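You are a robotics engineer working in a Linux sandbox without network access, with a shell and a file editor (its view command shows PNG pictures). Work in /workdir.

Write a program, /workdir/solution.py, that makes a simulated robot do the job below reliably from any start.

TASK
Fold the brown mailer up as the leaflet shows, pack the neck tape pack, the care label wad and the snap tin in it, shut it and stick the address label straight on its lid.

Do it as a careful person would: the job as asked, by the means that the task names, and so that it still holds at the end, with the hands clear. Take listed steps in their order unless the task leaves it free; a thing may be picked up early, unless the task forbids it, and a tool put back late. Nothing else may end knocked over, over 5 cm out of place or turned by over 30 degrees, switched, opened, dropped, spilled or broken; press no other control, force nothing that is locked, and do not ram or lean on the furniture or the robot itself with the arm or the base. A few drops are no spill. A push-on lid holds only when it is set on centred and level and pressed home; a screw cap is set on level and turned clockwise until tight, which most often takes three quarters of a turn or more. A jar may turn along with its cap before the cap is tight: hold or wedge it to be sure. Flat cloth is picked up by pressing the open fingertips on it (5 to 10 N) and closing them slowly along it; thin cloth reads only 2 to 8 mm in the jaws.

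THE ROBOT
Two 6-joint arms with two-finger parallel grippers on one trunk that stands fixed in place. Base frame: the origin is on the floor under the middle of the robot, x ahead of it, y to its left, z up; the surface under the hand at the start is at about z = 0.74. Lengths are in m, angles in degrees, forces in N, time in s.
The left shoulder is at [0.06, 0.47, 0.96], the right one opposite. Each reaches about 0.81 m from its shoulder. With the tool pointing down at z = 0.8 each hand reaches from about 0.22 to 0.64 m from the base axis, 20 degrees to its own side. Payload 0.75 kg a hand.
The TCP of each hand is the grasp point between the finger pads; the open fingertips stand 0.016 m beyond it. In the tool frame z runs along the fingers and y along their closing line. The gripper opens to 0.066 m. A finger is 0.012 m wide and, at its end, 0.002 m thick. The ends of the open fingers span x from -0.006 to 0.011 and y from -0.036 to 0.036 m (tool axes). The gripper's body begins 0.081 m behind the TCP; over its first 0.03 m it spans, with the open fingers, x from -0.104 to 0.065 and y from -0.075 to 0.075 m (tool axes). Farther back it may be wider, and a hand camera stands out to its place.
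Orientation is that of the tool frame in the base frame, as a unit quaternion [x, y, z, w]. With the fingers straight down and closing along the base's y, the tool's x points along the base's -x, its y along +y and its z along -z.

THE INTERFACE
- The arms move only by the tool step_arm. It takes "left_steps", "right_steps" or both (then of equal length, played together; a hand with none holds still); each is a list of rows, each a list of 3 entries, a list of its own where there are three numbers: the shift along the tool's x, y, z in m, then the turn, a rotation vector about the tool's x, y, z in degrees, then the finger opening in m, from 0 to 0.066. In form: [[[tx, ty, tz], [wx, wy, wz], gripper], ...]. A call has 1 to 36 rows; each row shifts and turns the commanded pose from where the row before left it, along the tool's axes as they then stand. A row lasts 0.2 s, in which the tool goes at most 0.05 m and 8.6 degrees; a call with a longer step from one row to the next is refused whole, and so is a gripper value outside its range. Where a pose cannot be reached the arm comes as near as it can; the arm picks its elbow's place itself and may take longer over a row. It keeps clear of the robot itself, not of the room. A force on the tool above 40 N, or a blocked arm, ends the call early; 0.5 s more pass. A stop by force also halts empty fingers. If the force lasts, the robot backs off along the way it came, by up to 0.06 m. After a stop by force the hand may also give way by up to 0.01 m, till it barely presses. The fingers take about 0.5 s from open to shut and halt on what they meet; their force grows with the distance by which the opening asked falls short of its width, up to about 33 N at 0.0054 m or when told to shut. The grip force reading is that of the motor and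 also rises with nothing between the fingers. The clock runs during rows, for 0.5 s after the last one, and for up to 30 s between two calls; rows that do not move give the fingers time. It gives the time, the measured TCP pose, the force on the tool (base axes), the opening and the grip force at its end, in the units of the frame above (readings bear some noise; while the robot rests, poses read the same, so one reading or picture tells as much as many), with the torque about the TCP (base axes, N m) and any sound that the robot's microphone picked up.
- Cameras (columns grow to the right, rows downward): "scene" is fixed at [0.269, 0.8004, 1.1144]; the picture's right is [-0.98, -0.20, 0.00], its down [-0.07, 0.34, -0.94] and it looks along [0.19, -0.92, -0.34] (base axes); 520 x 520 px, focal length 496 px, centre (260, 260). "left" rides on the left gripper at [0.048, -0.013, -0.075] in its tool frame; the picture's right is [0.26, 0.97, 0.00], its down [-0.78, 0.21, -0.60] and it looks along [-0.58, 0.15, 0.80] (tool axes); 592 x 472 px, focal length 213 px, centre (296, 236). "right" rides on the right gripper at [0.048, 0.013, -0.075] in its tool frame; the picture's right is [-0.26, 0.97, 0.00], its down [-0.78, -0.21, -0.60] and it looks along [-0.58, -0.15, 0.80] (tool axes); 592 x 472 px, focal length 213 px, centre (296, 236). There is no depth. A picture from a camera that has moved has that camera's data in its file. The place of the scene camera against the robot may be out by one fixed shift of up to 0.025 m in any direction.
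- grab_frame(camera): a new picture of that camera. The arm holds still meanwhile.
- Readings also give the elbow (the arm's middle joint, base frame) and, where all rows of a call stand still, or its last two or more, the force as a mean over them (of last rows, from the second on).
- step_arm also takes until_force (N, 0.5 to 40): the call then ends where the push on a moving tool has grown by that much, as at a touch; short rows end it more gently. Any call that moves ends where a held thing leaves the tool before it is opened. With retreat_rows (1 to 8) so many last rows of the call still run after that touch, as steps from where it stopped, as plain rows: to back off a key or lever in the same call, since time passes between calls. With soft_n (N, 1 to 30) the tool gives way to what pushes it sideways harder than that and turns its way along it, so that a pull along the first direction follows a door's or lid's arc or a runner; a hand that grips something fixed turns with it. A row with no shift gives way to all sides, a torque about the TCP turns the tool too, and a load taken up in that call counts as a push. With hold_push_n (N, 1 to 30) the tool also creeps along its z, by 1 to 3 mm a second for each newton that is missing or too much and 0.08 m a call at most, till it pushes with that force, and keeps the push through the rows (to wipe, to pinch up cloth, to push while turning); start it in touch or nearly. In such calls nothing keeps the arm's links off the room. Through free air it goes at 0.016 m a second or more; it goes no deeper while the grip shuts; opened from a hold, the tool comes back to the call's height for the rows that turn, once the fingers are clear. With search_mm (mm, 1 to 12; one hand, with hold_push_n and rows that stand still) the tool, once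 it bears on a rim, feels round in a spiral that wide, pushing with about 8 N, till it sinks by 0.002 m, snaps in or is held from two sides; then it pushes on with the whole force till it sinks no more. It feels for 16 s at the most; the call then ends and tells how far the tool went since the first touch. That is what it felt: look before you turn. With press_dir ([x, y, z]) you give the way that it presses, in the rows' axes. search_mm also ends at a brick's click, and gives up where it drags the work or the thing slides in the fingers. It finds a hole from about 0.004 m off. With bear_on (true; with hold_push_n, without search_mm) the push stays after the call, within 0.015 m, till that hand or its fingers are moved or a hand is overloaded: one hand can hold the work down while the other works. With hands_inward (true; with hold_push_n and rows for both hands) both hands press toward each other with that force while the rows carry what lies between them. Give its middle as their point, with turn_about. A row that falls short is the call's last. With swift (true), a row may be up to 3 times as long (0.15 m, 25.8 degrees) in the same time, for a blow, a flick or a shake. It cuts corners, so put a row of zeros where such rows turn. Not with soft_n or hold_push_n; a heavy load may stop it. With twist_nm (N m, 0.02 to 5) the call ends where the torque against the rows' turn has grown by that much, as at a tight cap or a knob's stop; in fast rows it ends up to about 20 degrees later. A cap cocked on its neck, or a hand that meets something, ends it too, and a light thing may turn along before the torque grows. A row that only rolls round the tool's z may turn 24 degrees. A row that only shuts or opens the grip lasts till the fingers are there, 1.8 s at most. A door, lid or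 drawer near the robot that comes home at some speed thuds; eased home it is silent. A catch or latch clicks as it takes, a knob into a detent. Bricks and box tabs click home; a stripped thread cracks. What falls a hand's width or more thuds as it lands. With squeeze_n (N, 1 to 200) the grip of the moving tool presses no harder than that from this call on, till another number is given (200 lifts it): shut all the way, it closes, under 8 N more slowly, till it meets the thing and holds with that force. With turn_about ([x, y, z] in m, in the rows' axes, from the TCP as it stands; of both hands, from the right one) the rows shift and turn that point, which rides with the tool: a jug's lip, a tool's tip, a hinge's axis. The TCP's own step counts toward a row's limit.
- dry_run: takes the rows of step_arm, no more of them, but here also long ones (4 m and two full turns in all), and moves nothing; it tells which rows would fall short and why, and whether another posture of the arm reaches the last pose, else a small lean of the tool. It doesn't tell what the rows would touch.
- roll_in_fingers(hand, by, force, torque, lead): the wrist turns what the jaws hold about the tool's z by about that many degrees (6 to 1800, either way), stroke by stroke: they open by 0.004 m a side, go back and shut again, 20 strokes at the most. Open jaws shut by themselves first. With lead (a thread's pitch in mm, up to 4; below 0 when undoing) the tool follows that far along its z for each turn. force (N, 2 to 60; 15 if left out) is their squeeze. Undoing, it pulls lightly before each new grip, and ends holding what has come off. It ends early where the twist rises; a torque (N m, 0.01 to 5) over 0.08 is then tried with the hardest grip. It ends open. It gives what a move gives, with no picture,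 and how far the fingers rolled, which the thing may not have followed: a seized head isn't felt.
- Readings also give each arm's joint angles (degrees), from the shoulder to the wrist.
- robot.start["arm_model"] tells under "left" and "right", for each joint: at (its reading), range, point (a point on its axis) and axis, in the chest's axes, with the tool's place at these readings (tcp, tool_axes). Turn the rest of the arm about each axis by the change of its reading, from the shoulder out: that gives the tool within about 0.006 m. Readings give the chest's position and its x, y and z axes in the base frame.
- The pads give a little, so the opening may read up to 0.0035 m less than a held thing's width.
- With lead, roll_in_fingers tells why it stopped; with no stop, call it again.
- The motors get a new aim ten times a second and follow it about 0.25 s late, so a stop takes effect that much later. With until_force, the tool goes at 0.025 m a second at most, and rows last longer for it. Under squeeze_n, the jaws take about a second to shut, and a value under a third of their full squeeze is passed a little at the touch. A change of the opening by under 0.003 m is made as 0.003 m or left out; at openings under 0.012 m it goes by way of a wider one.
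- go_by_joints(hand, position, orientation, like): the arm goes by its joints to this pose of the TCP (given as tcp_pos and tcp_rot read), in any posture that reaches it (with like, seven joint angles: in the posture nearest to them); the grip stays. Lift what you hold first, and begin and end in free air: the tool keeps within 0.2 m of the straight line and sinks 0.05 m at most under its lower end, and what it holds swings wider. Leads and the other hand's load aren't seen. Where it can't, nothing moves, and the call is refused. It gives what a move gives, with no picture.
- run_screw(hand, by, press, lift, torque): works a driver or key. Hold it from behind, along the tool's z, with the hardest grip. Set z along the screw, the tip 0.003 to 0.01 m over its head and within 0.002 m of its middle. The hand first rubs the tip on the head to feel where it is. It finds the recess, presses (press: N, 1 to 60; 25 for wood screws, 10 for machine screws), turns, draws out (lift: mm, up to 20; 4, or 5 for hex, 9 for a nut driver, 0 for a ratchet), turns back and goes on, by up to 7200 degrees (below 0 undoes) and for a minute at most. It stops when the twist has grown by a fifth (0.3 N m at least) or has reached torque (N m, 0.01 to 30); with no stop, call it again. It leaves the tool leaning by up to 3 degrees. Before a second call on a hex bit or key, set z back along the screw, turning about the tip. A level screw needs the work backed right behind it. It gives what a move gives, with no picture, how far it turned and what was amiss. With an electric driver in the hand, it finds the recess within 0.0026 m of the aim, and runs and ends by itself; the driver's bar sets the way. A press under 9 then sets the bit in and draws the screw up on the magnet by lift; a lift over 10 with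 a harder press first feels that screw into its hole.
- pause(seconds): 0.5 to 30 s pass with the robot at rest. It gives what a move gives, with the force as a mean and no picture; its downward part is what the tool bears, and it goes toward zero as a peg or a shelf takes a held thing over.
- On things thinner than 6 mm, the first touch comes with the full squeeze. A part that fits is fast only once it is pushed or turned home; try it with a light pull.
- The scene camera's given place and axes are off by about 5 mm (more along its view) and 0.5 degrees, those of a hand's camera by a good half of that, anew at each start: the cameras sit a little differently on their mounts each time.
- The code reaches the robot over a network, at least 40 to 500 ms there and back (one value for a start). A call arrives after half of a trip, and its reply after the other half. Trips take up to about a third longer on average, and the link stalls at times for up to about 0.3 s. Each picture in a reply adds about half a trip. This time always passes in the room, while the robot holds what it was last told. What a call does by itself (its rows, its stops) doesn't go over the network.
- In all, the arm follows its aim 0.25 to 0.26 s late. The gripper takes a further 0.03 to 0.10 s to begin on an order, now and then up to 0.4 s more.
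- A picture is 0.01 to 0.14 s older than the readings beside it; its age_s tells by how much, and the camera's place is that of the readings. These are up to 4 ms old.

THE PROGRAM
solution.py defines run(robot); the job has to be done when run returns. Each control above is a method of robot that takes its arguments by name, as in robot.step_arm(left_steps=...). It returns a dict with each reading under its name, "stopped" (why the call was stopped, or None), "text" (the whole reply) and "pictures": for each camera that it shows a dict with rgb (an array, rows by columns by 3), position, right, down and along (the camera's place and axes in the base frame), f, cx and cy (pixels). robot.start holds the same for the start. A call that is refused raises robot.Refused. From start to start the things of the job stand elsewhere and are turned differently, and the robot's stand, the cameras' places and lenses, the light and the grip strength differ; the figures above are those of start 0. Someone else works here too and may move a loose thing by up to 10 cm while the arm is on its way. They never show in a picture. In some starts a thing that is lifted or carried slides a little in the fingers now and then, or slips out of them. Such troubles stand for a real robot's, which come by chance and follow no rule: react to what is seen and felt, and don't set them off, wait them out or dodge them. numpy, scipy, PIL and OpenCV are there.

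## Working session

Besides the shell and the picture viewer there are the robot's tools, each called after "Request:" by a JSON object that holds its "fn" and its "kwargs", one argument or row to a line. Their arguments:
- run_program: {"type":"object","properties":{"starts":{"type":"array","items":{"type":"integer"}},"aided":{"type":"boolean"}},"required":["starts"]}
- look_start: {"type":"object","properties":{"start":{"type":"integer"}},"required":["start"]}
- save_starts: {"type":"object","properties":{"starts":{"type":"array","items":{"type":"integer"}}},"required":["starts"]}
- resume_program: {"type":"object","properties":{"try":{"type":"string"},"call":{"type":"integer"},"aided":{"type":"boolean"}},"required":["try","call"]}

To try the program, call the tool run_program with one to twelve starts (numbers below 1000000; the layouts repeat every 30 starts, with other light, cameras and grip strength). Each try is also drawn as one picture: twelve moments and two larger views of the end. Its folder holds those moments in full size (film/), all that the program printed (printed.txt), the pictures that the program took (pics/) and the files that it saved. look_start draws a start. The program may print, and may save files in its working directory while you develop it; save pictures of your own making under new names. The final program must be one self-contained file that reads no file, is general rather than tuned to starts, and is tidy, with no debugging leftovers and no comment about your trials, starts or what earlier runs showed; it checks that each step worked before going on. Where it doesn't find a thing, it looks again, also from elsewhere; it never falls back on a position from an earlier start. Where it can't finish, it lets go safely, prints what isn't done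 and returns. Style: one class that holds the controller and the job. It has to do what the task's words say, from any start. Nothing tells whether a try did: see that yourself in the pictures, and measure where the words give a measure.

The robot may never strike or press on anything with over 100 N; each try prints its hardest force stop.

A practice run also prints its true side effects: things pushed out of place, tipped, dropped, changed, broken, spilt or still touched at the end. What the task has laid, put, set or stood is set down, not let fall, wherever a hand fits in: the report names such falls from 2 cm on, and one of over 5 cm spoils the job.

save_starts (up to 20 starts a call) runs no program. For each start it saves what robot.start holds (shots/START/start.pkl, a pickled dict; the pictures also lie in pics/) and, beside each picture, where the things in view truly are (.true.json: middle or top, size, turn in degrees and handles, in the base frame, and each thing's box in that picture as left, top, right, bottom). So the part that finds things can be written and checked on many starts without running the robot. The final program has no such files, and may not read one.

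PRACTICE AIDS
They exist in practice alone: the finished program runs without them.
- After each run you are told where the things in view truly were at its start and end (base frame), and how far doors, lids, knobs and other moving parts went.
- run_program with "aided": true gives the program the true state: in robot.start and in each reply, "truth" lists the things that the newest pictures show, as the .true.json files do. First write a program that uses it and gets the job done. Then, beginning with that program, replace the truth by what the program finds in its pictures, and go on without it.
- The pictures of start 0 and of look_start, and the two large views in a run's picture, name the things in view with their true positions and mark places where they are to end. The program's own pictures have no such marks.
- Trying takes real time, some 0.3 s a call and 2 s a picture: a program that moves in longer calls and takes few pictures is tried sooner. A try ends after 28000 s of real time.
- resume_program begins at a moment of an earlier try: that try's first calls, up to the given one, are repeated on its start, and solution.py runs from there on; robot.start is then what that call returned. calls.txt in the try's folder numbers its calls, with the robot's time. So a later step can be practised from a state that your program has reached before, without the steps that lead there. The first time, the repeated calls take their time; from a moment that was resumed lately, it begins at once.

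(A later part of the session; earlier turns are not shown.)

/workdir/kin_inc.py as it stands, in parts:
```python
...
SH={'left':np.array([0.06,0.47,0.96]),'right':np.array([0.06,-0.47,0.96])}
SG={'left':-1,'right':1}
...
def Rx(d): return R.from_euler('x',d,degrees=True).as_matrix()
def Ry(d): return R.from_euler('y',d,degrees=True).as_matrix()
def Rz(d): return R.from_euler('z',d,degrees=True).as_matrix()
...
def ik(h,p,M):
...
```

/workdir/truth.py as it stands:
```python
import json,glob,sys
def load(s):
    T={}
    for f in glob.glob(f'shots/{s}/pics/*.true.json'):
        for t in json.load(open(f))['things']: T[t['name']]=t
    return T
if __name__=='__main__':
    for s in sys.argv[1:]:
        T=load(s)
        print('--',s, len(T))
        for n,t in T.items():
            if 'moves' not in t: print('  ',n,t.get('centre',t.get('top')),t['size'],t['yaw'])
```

View /workdir/dbg/a.png

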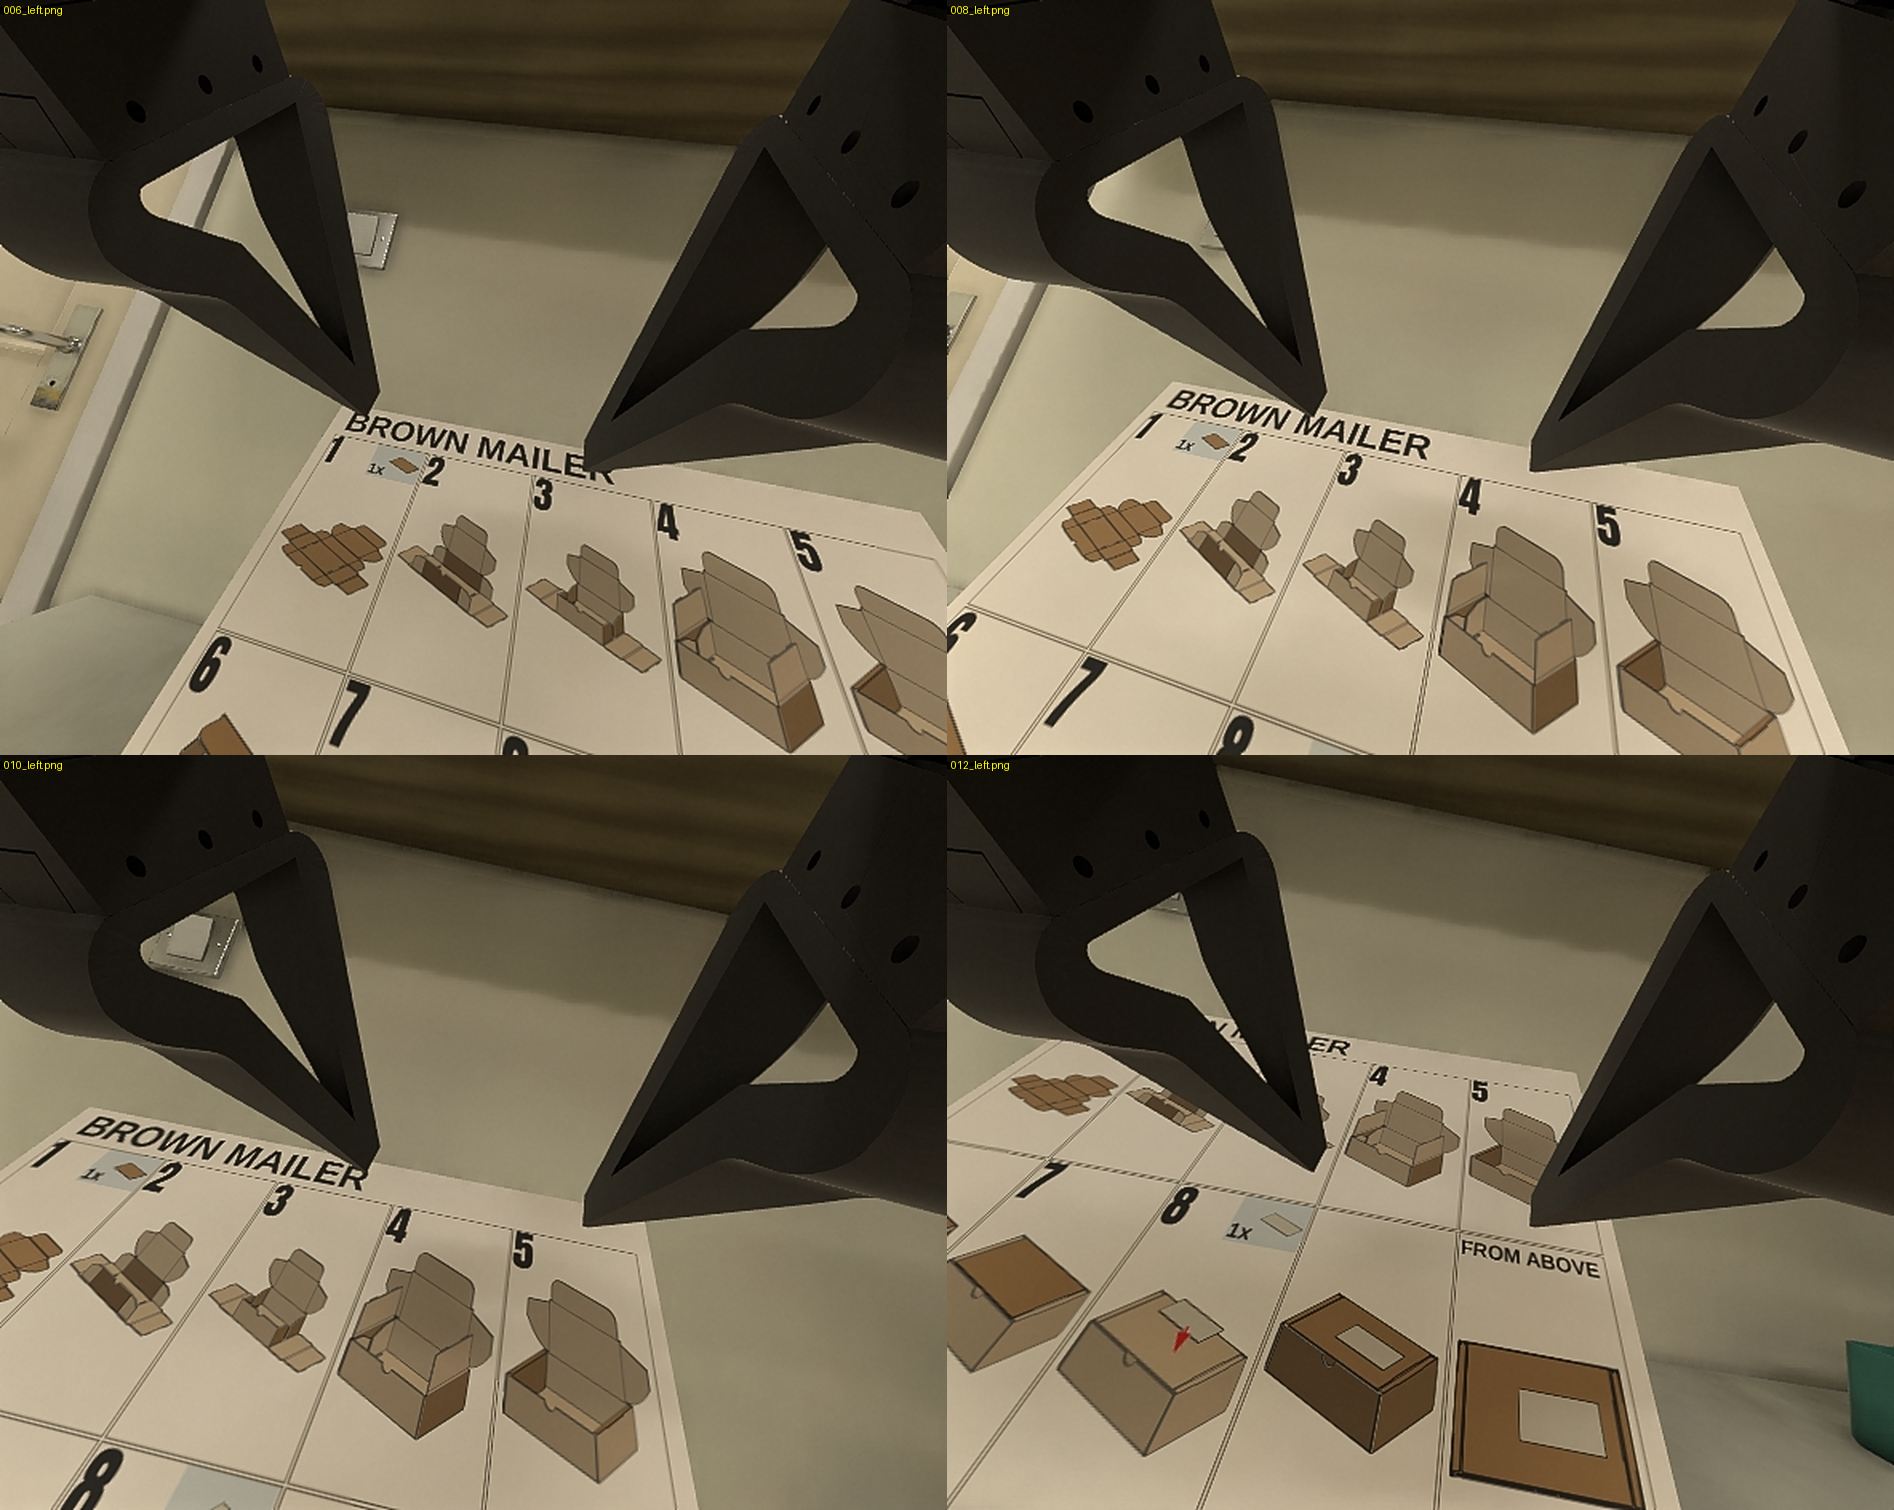

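View /workdir/dbg/b.png

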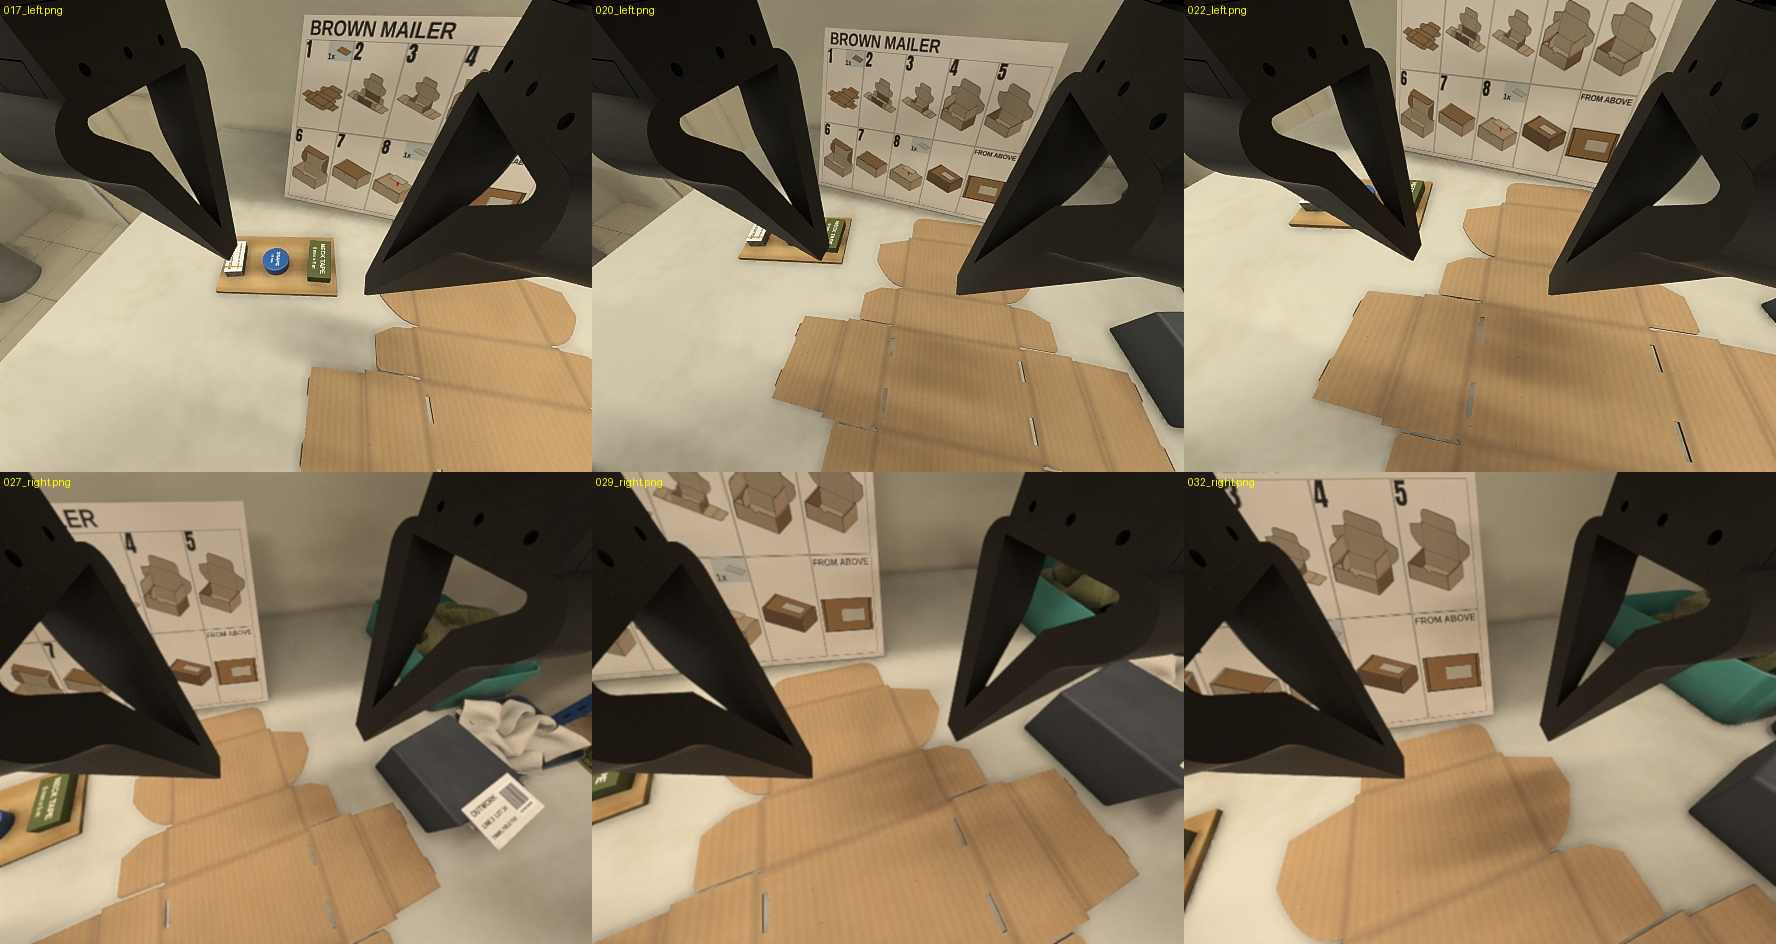

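```bash
cd /workdir; cat > geo.py <<'E'
import numpy as np, truth, collections
acc=collections.defaultdict(list)
for s in range(20):
    T=truth.load(s)
    m=T['brown mailer']; c=np.array(m['centre']); a=np.radians(m['yaw']+90)
    M=np.array([[np.cos(a),np.sin(a),0],[-np.sin(a),np.cos(a),0],[0,0,1]])
    for n,t in T.items():
        if 'pivot' in t:
            acc[n+' pivot'].append(M@(np.array(t['pivot'])-c)); acc[n+' centre'].append(M@(np.array(t['centre'])-c))
            if 'handles' in t: acc[n+' handle'].append(M@(np.array(t['handles'][0])-c))
    acc['inside'].append(M@(np.array(T['brown mailer inside']['top'])-c))
for n in sorted(acc): print(n,len(acc[n]),np.round(np.mean(acc[n],0)*1000,1),np.round(np.std(acc[n],0)*1000,1))
E
python3 geo.py; python3 truth.py 11 | grep -i label
```

```text
brown mailer back wall centre 19 [88.1  0.3  0. ] [0.5 0.5 0. ]
brown mailer back wall pivot 19 [56.6  0.3  0. ] [0.4 0.4 0. ]
brown mailer front wall centre 20 [-87.7   0.    0. ] [0.5 0.5 0. ]
brown mailer front wall pivot 20 [-56.7   0.1   0. ] [0.4 0.5 0. ]
brown mailer left back ear centre 6 [ 86.5 115.3   0. ] [0.5 0.4 0. ]
brown mailer left back ear handle 6 [ 82.7 134.6   0. ] [0.5 0.4 0. ]
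brown mailer left back ear pivot 6 [88.6 90.2  0. ] [0.5 0.3 0. ]
brown mailer left front ear centre 11 [-86.9 115.1   0. ] [0.9 0.7 0. ]
brown mailer left front ear handle 11 [-82.8 134.5   0. ] [0.9 0.5 0. ]
brown mailer left front ear pivot 11 [-89.   90.1   0. ] [0.8 0.4 0. ]
brown mailer left inner wall centre 6 [ -0.4 194.3   0. ] [1.1 0.3 0. ]
brown mailer left inner wall handle 6 [ -0.6 217.5   0. ] [1.2 0.4 0. ]
brown mailer left inner wall pivot 6 [ -0.5 163.2   0. ] [0.9 0.4 0. ]
brown mailer left outer wall centre 14 [  0. 125.   0.] [0.9 0.3 0. ]
brown mailer left outer wall pivot 14 [ 0.1 93.4  0. ] [0.6 0.5 0. ]
brown mailer left wall top centre 5 [ -0.2 159.9   0. ] [1.1 0.2 0. ]
brown mailer left wall top pivot 5 [ -0.6 156.6   0. ] [1.  0.5 0. ]
brown mailer lid centre 7 [174.4   0.4   0. ] [0.4 1.  0. ]
brown mailer lid pivot 7 [119.6   0.4   0. ] [0.5 0.6 0. ]
brown mailer right back ear centre 17 [  86.6 -114.9    0. ] [0.5 0.6 0. ]
brown mailer right back ear handle 17 [  82.8 -134.3    0. ] [0.7 0.6 0. ]
brown mailer right back ear pivot 17 [ 88.8 -89.7   0. ] [0.6 0.6 0. ]
brown mailer right front ear centre 19 [ -86.6 -114.9    0. ] [0.4 0.6 0. ]
brown mailer right front ear handle 19 [ -82.8 -134.5    0. ] [0.7 0.5 0. ]
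brown mailer right front ear pivot 19 [-88.8 -89.9   0. ] [0.6 0.5 0. ]
brown mailer right inner wall centre 14 [   0. -194.    0.] [0.9 0.4 0. ]
brown mailer right inner wall handle 14 [ 1.000e-01 -2.173e+02  0.000e+00] [0.9 0.4 0. ]
brown mailer right inner wall pivot 14 [-1.000e-01 -1.632e+02  0.000e+00] [0.5 0.4 0. ]
brown mailer right lid wing centre 9 [ 175.  -105.2    0. ] [0.6 0.9 0. ]
brown mailer right lid wing handle 9 [ 186.1 -127.9    0. ] [0.7 0.9 0. ]
brown mailer right lid wing pivot 9 [172.9 -81.6   0. ] [0.5 0.7 0. ]
brown mailer right outer wall centre 20 [ 1.000e-01 -1.249e+02  0.000e+00] [0.6 0.4 0. ]
brown mailer right outer wall pivot 20 [ -0.  -93.1   0. ] [0.6 0.3 0. ]
brown mailer right wall top centre 19 [  -0.  -159.9    0. ] [0.7 0.4 0. ]
brown mailer right wall top pivot 19 [ 1.000e-01 -1.561e+02  0.000e+00] [0.8 0.3 0. ]
inside 20 [3.9 0.2 2. ] [0.4 0.3 0. ]
   care label wad [0.423, 0.427, 0.757] [0.058, 0.028, 0.018] 59.0
   address label [0.352, -0.208, 0.816] [0.089, 0.044, 0.0] -97.0
   label feeder [0.412, -0.216, 0.777] [0.12, 0.118, 0.075] -97.0
```

```bash
cd /workdir; cat > rect.py <<'E'
import numpy as np, json, cv2
from PIL import Image
def loadpic(f):
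    c=json.load(open(f.replace('.png','.json')))
    c={k:(np.array(v) if isinstance(v,list) else v) for k,v in c.items()}
    c['rgb']=np.array(Image.open(f).convert('RGB'))
    return c
def proj(c,P):
    d=np.asarray(P)-c['position']
    z=d@c['along']
    return np.stack([c['cx']+c['f']*(d@c['right'])/z,c['cy']+c['f']*(d@c['down'])/z],-1)
def rectify(c,cen,yaw,z=0.743,ur=(-0.14,0.33),vr=(-0.25,0.25),res=0.0005):
    u=np.arange(ur[1],ur[0],-res); v=np.arange(vr[1],vr[0],-res)
    U,V=np.meshgrid(u,v,indexing='ij'); a=np.radians(yaw)
    P=np.stack([cen[0]+U*np.cos(a)-V*np.sin(a),cen[1]+U*np.sin(a)+V*np.cos(a),0*U+z],-1)
    q=proj(c,P).astype(np.float32)
    return cv2.remap(c['rgb'],q[...,0]-0.5,q[...,1]-0.5,cv2.INTER_CUBIC)
if __name__=='__main__':
    ims=[]
    for f in ['runs/004_start0/pics/020_left.png','runs/004_start0/pics/022_left.png','runs/004_start0/pics/027_right.png','shots/0/pics/000_scene.png']:
        im=rectify(loadpic(f),(0.345,-0.038),5.1)
        px=lambda u,v:(int((0.25-v)/0.0005),int((0.33-u)/0.0005))
        for u in (-0.0566,0.0566,0.1196,0.229): cv2.line(im,px(u,-0.09),px(u,0.09),(255,0,0),1)
        for v in (0.0932,0.1563,0.1632):
            for s in (1,-1): cv2.line(im,px(-0.056,s*v),px(0.056,s*v),(255,0,0),1)
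        ims.append(im)
    Image.fromarray(np.vstack([np.hstack(ims[:2]),np.hstack(ims[2:])])).save('dbg/a.png')
E
python3 rect.py
```

```text
(no output)
```

View /workdir/dbg/a.png

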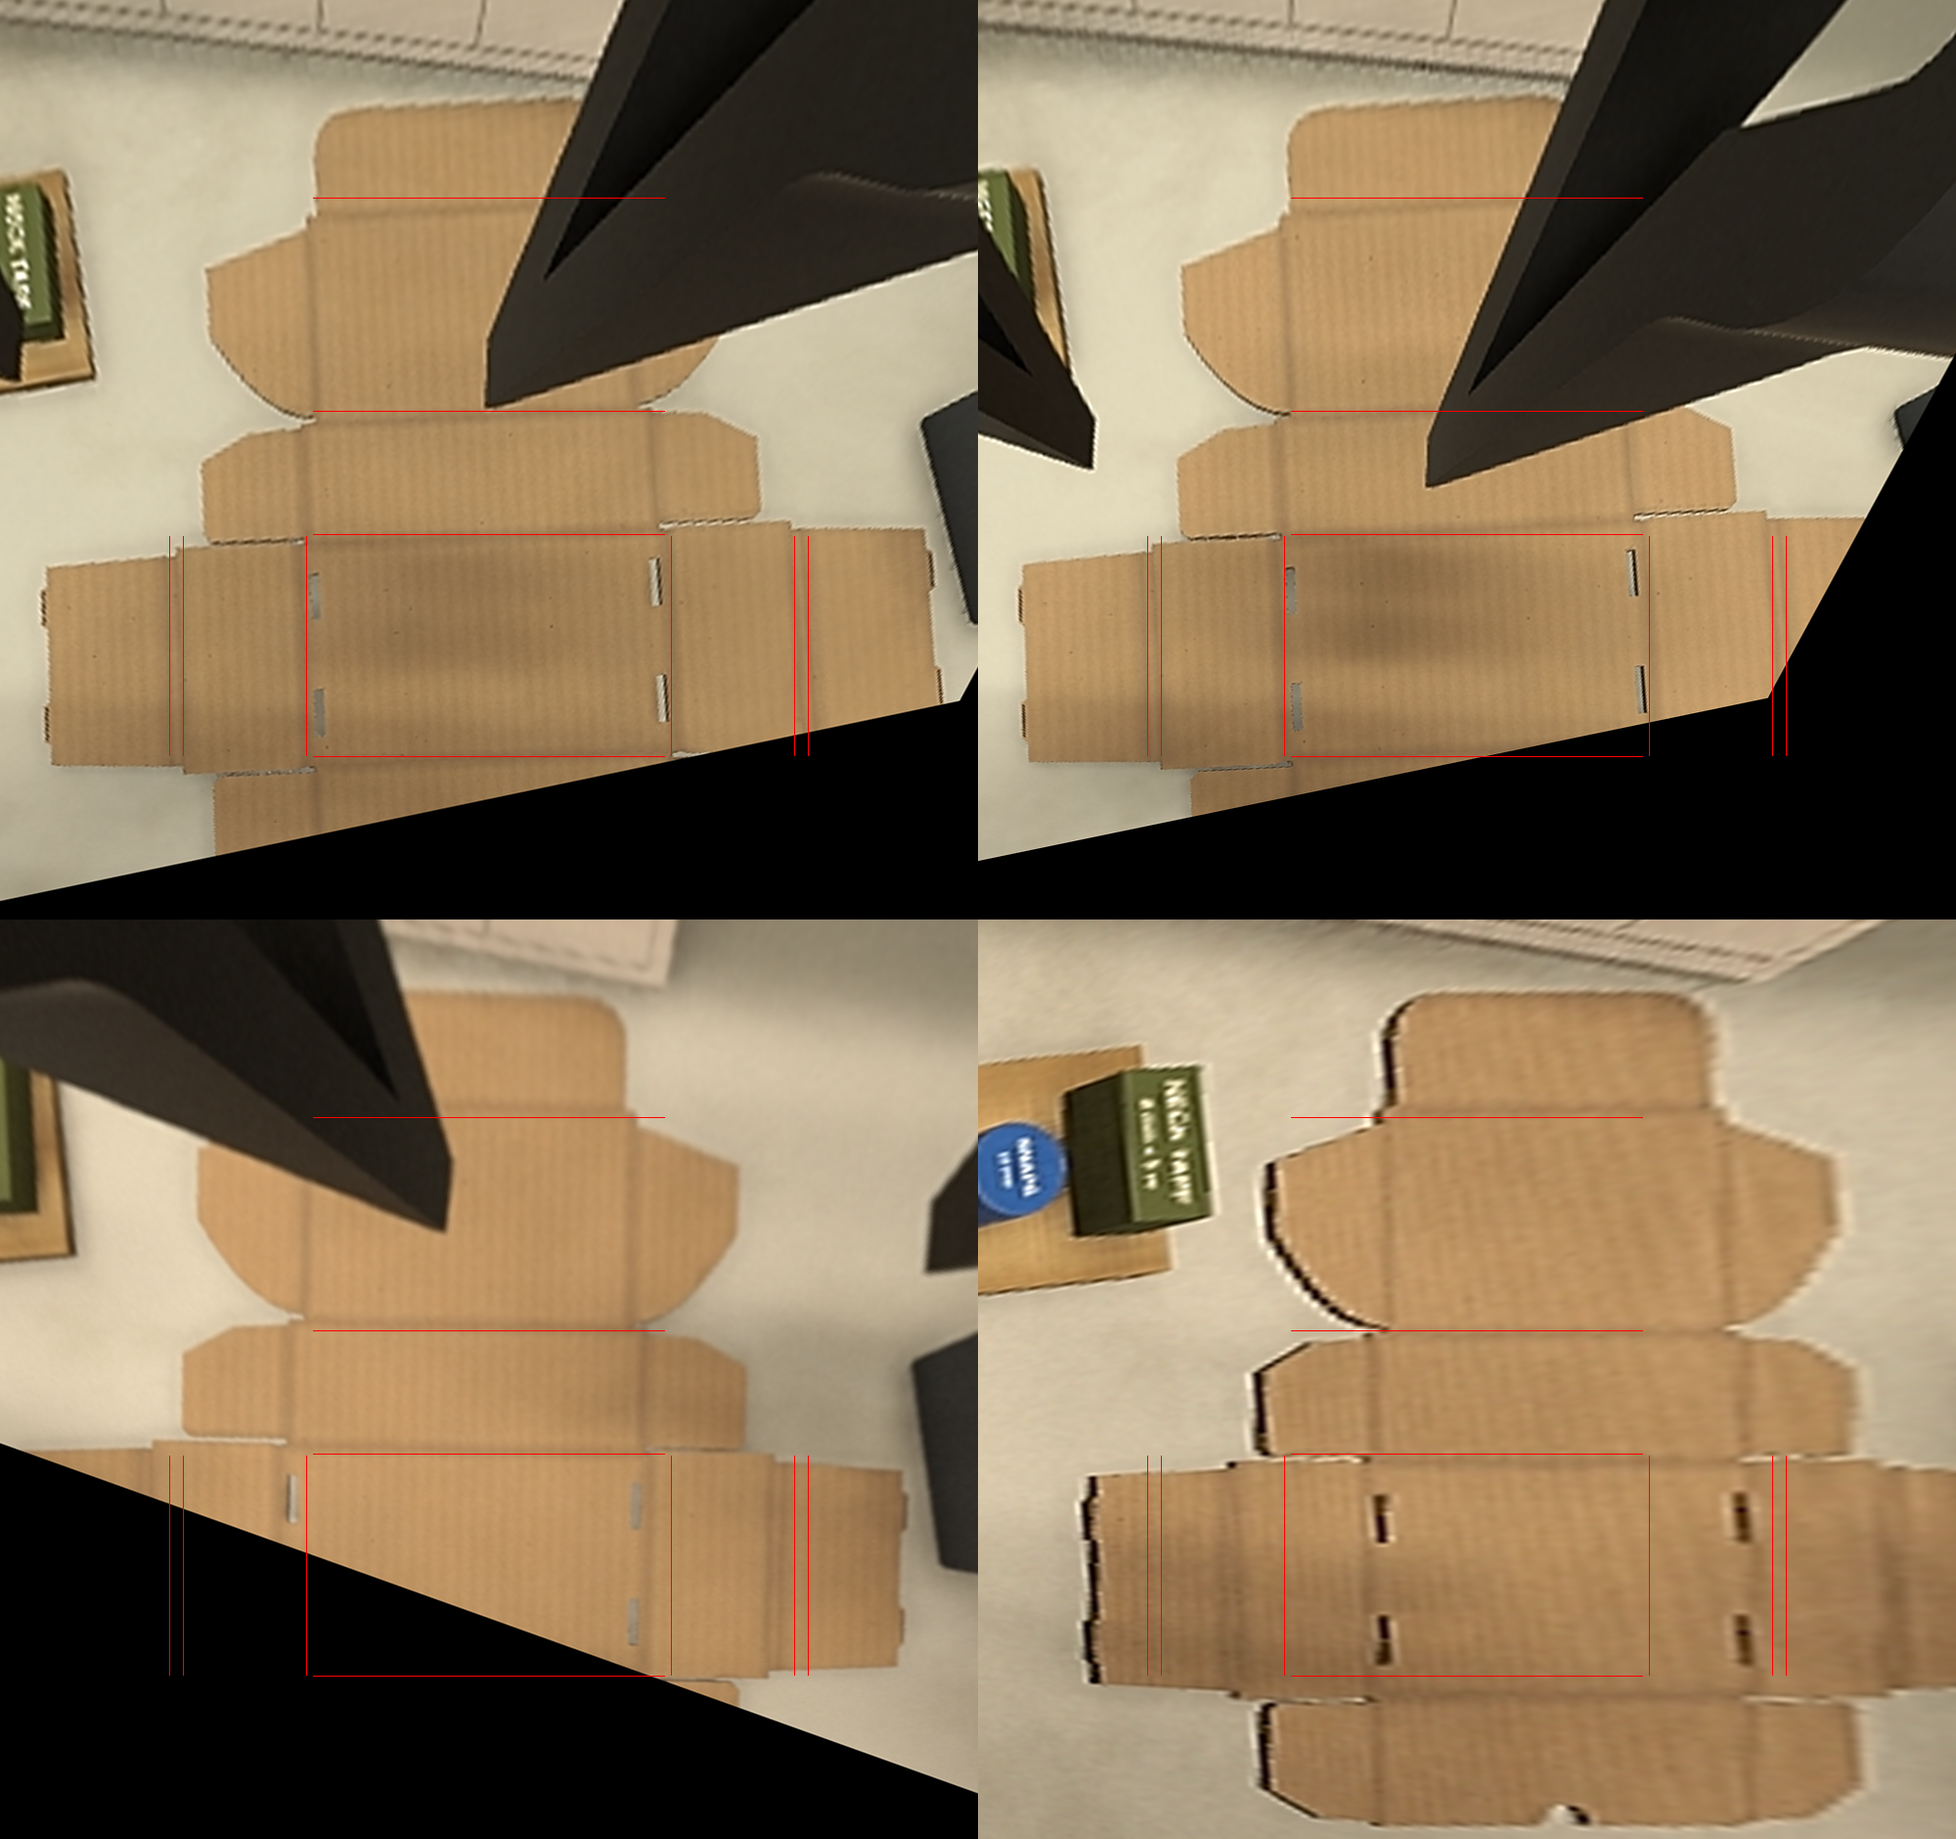

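```bash
cd /workdir; cat > base0.py <<'E'
import time, pickle
DOWN=np.diag([-1.,1,-1])
def rv(M): return R.from_matrix(M).as_rotvec(degrees=True)
def rot(v): return R.from_rotvec(v,degrees=True).as_matrix()
class Bot:
    def __init__(s,robot):
        s.robot=robot; s.r=robot.start
        s.cmd={h:s.read(h) for h in SH}
        s.grip={h:0.066 for h in SH}
        s.log=[]
    def read(s,h): return np.array(s.r[h+'_tcp_pos']),R.from_quat(s.r[h+'_tcp_rot']).as_matrix()
    def q(s,h): return np.delete(np.array(s.r[h+'_joint angles']),2)
    def mv(s,v=0.04,w=8,hold=0,**T):
        n=1
        for h,(p,M,g) in T.items():
            p0,M0=s.cmd[h]
            n=int(max(n,np.ceil(np.linalg.norm(p-p0)/v),np.ceil(np.linalg.norm(rv(M0.T@M))/w)))
        rows={}
        for h,(p,M,g) in T.items():
            p=np.array(p,float)
            p0,M0=s.cmd[h]; a=rv(M0.T@M)
            if g is not None: s.grip[h]=g
            rows[h]=[[((M0@rot(a*i/n)).T@(p-p0)/n).tolist(),(a/n).tolist(),s.grip[h]] for i in range(n)]+[[[0,0,0],[0,0,0],s.grip[h]]]*hold
            s.cmd[h]=(p,M)
        for i in range(0,n+hold,36):
            s.r=s.robot.step_arm(**{h+'_steps':r[i:i+36] for h,r in rows.items()})
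            if s.r['stopped']: print('STOP',s.r['stopped'])
        return s.r
    def err(s,h):
        p,M=s.read(h); return np.round((p-s.cmd[h][0])*1000,1),np.round(rv(M@s.cmd[h][1].T),1)
    def shot(s,c):
        r=s.robot.grab_frame(camera=c)
        s.log.append(dict(cam=c,pic=r['pictures'][c],read={k:v for k,v in s.r.items() if k not in('pictures','text')},cmd=dict(s.cmd),truth=r.get('truth')))
        return r
    def save(s): pickle.dump(s.log,open('log.pkl','wb'))
E
cat > e2.py <<'E'
def run(robot):
    b=Bot(robot)
    T={t['name']:t for t in robot.start['truth']}
    c=np.array(T['brown mailer']['centre'])
    rng=np.random.default_rng(1)
    park={'left':np.array([0.3,0.5,1.02]),'right':np.array([0.3,-0.5,1.02])}
    b.mv(left=(park['left'],DOWN,0),right=(park['right'],DOWN,0))
    b.shot('scene')
    for h in SH:
        n=0
        while n<16:
            p=c+[rng.uniform(-0.05,0.15),rng.uniform(-0.12,0.12),rng.uniform(0.05,0.25)]
            M=Rz(SG[h]*rng.uniform(-20,100))@Ry(-rng.uniform(-15,35))@Rx(rng.uniform(-15,15))@DOWN
            q=ik(h,p,M)
            if not q or q[0][2]<28 or q[0][1]>62 or p[1]<-0.1 and p[2]<0.9: continue
            n+=1
            b.mv(**{h:(p,M,0)})
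            e=b.err(h)
            b.r=robot.pause(seconds=0.6)
            print(h,np.round(q[0]),e[0],e[1],b.err(h)[0],np.round(b.q(h)-q[0],1),b.r[h+'_wrist_force'])
            b.shot(h)
        b.mv(**{h:(b.cmd[h][0]*[1,1,0]+[0,0,1.0],b.cmd[h][1],0)})
        b.mv(**{h:(park[h],DOWN,0)})
    b.save()
E
cat kin_inc.py base0.py e2.py > solution.py
```

```text
(no output)
```

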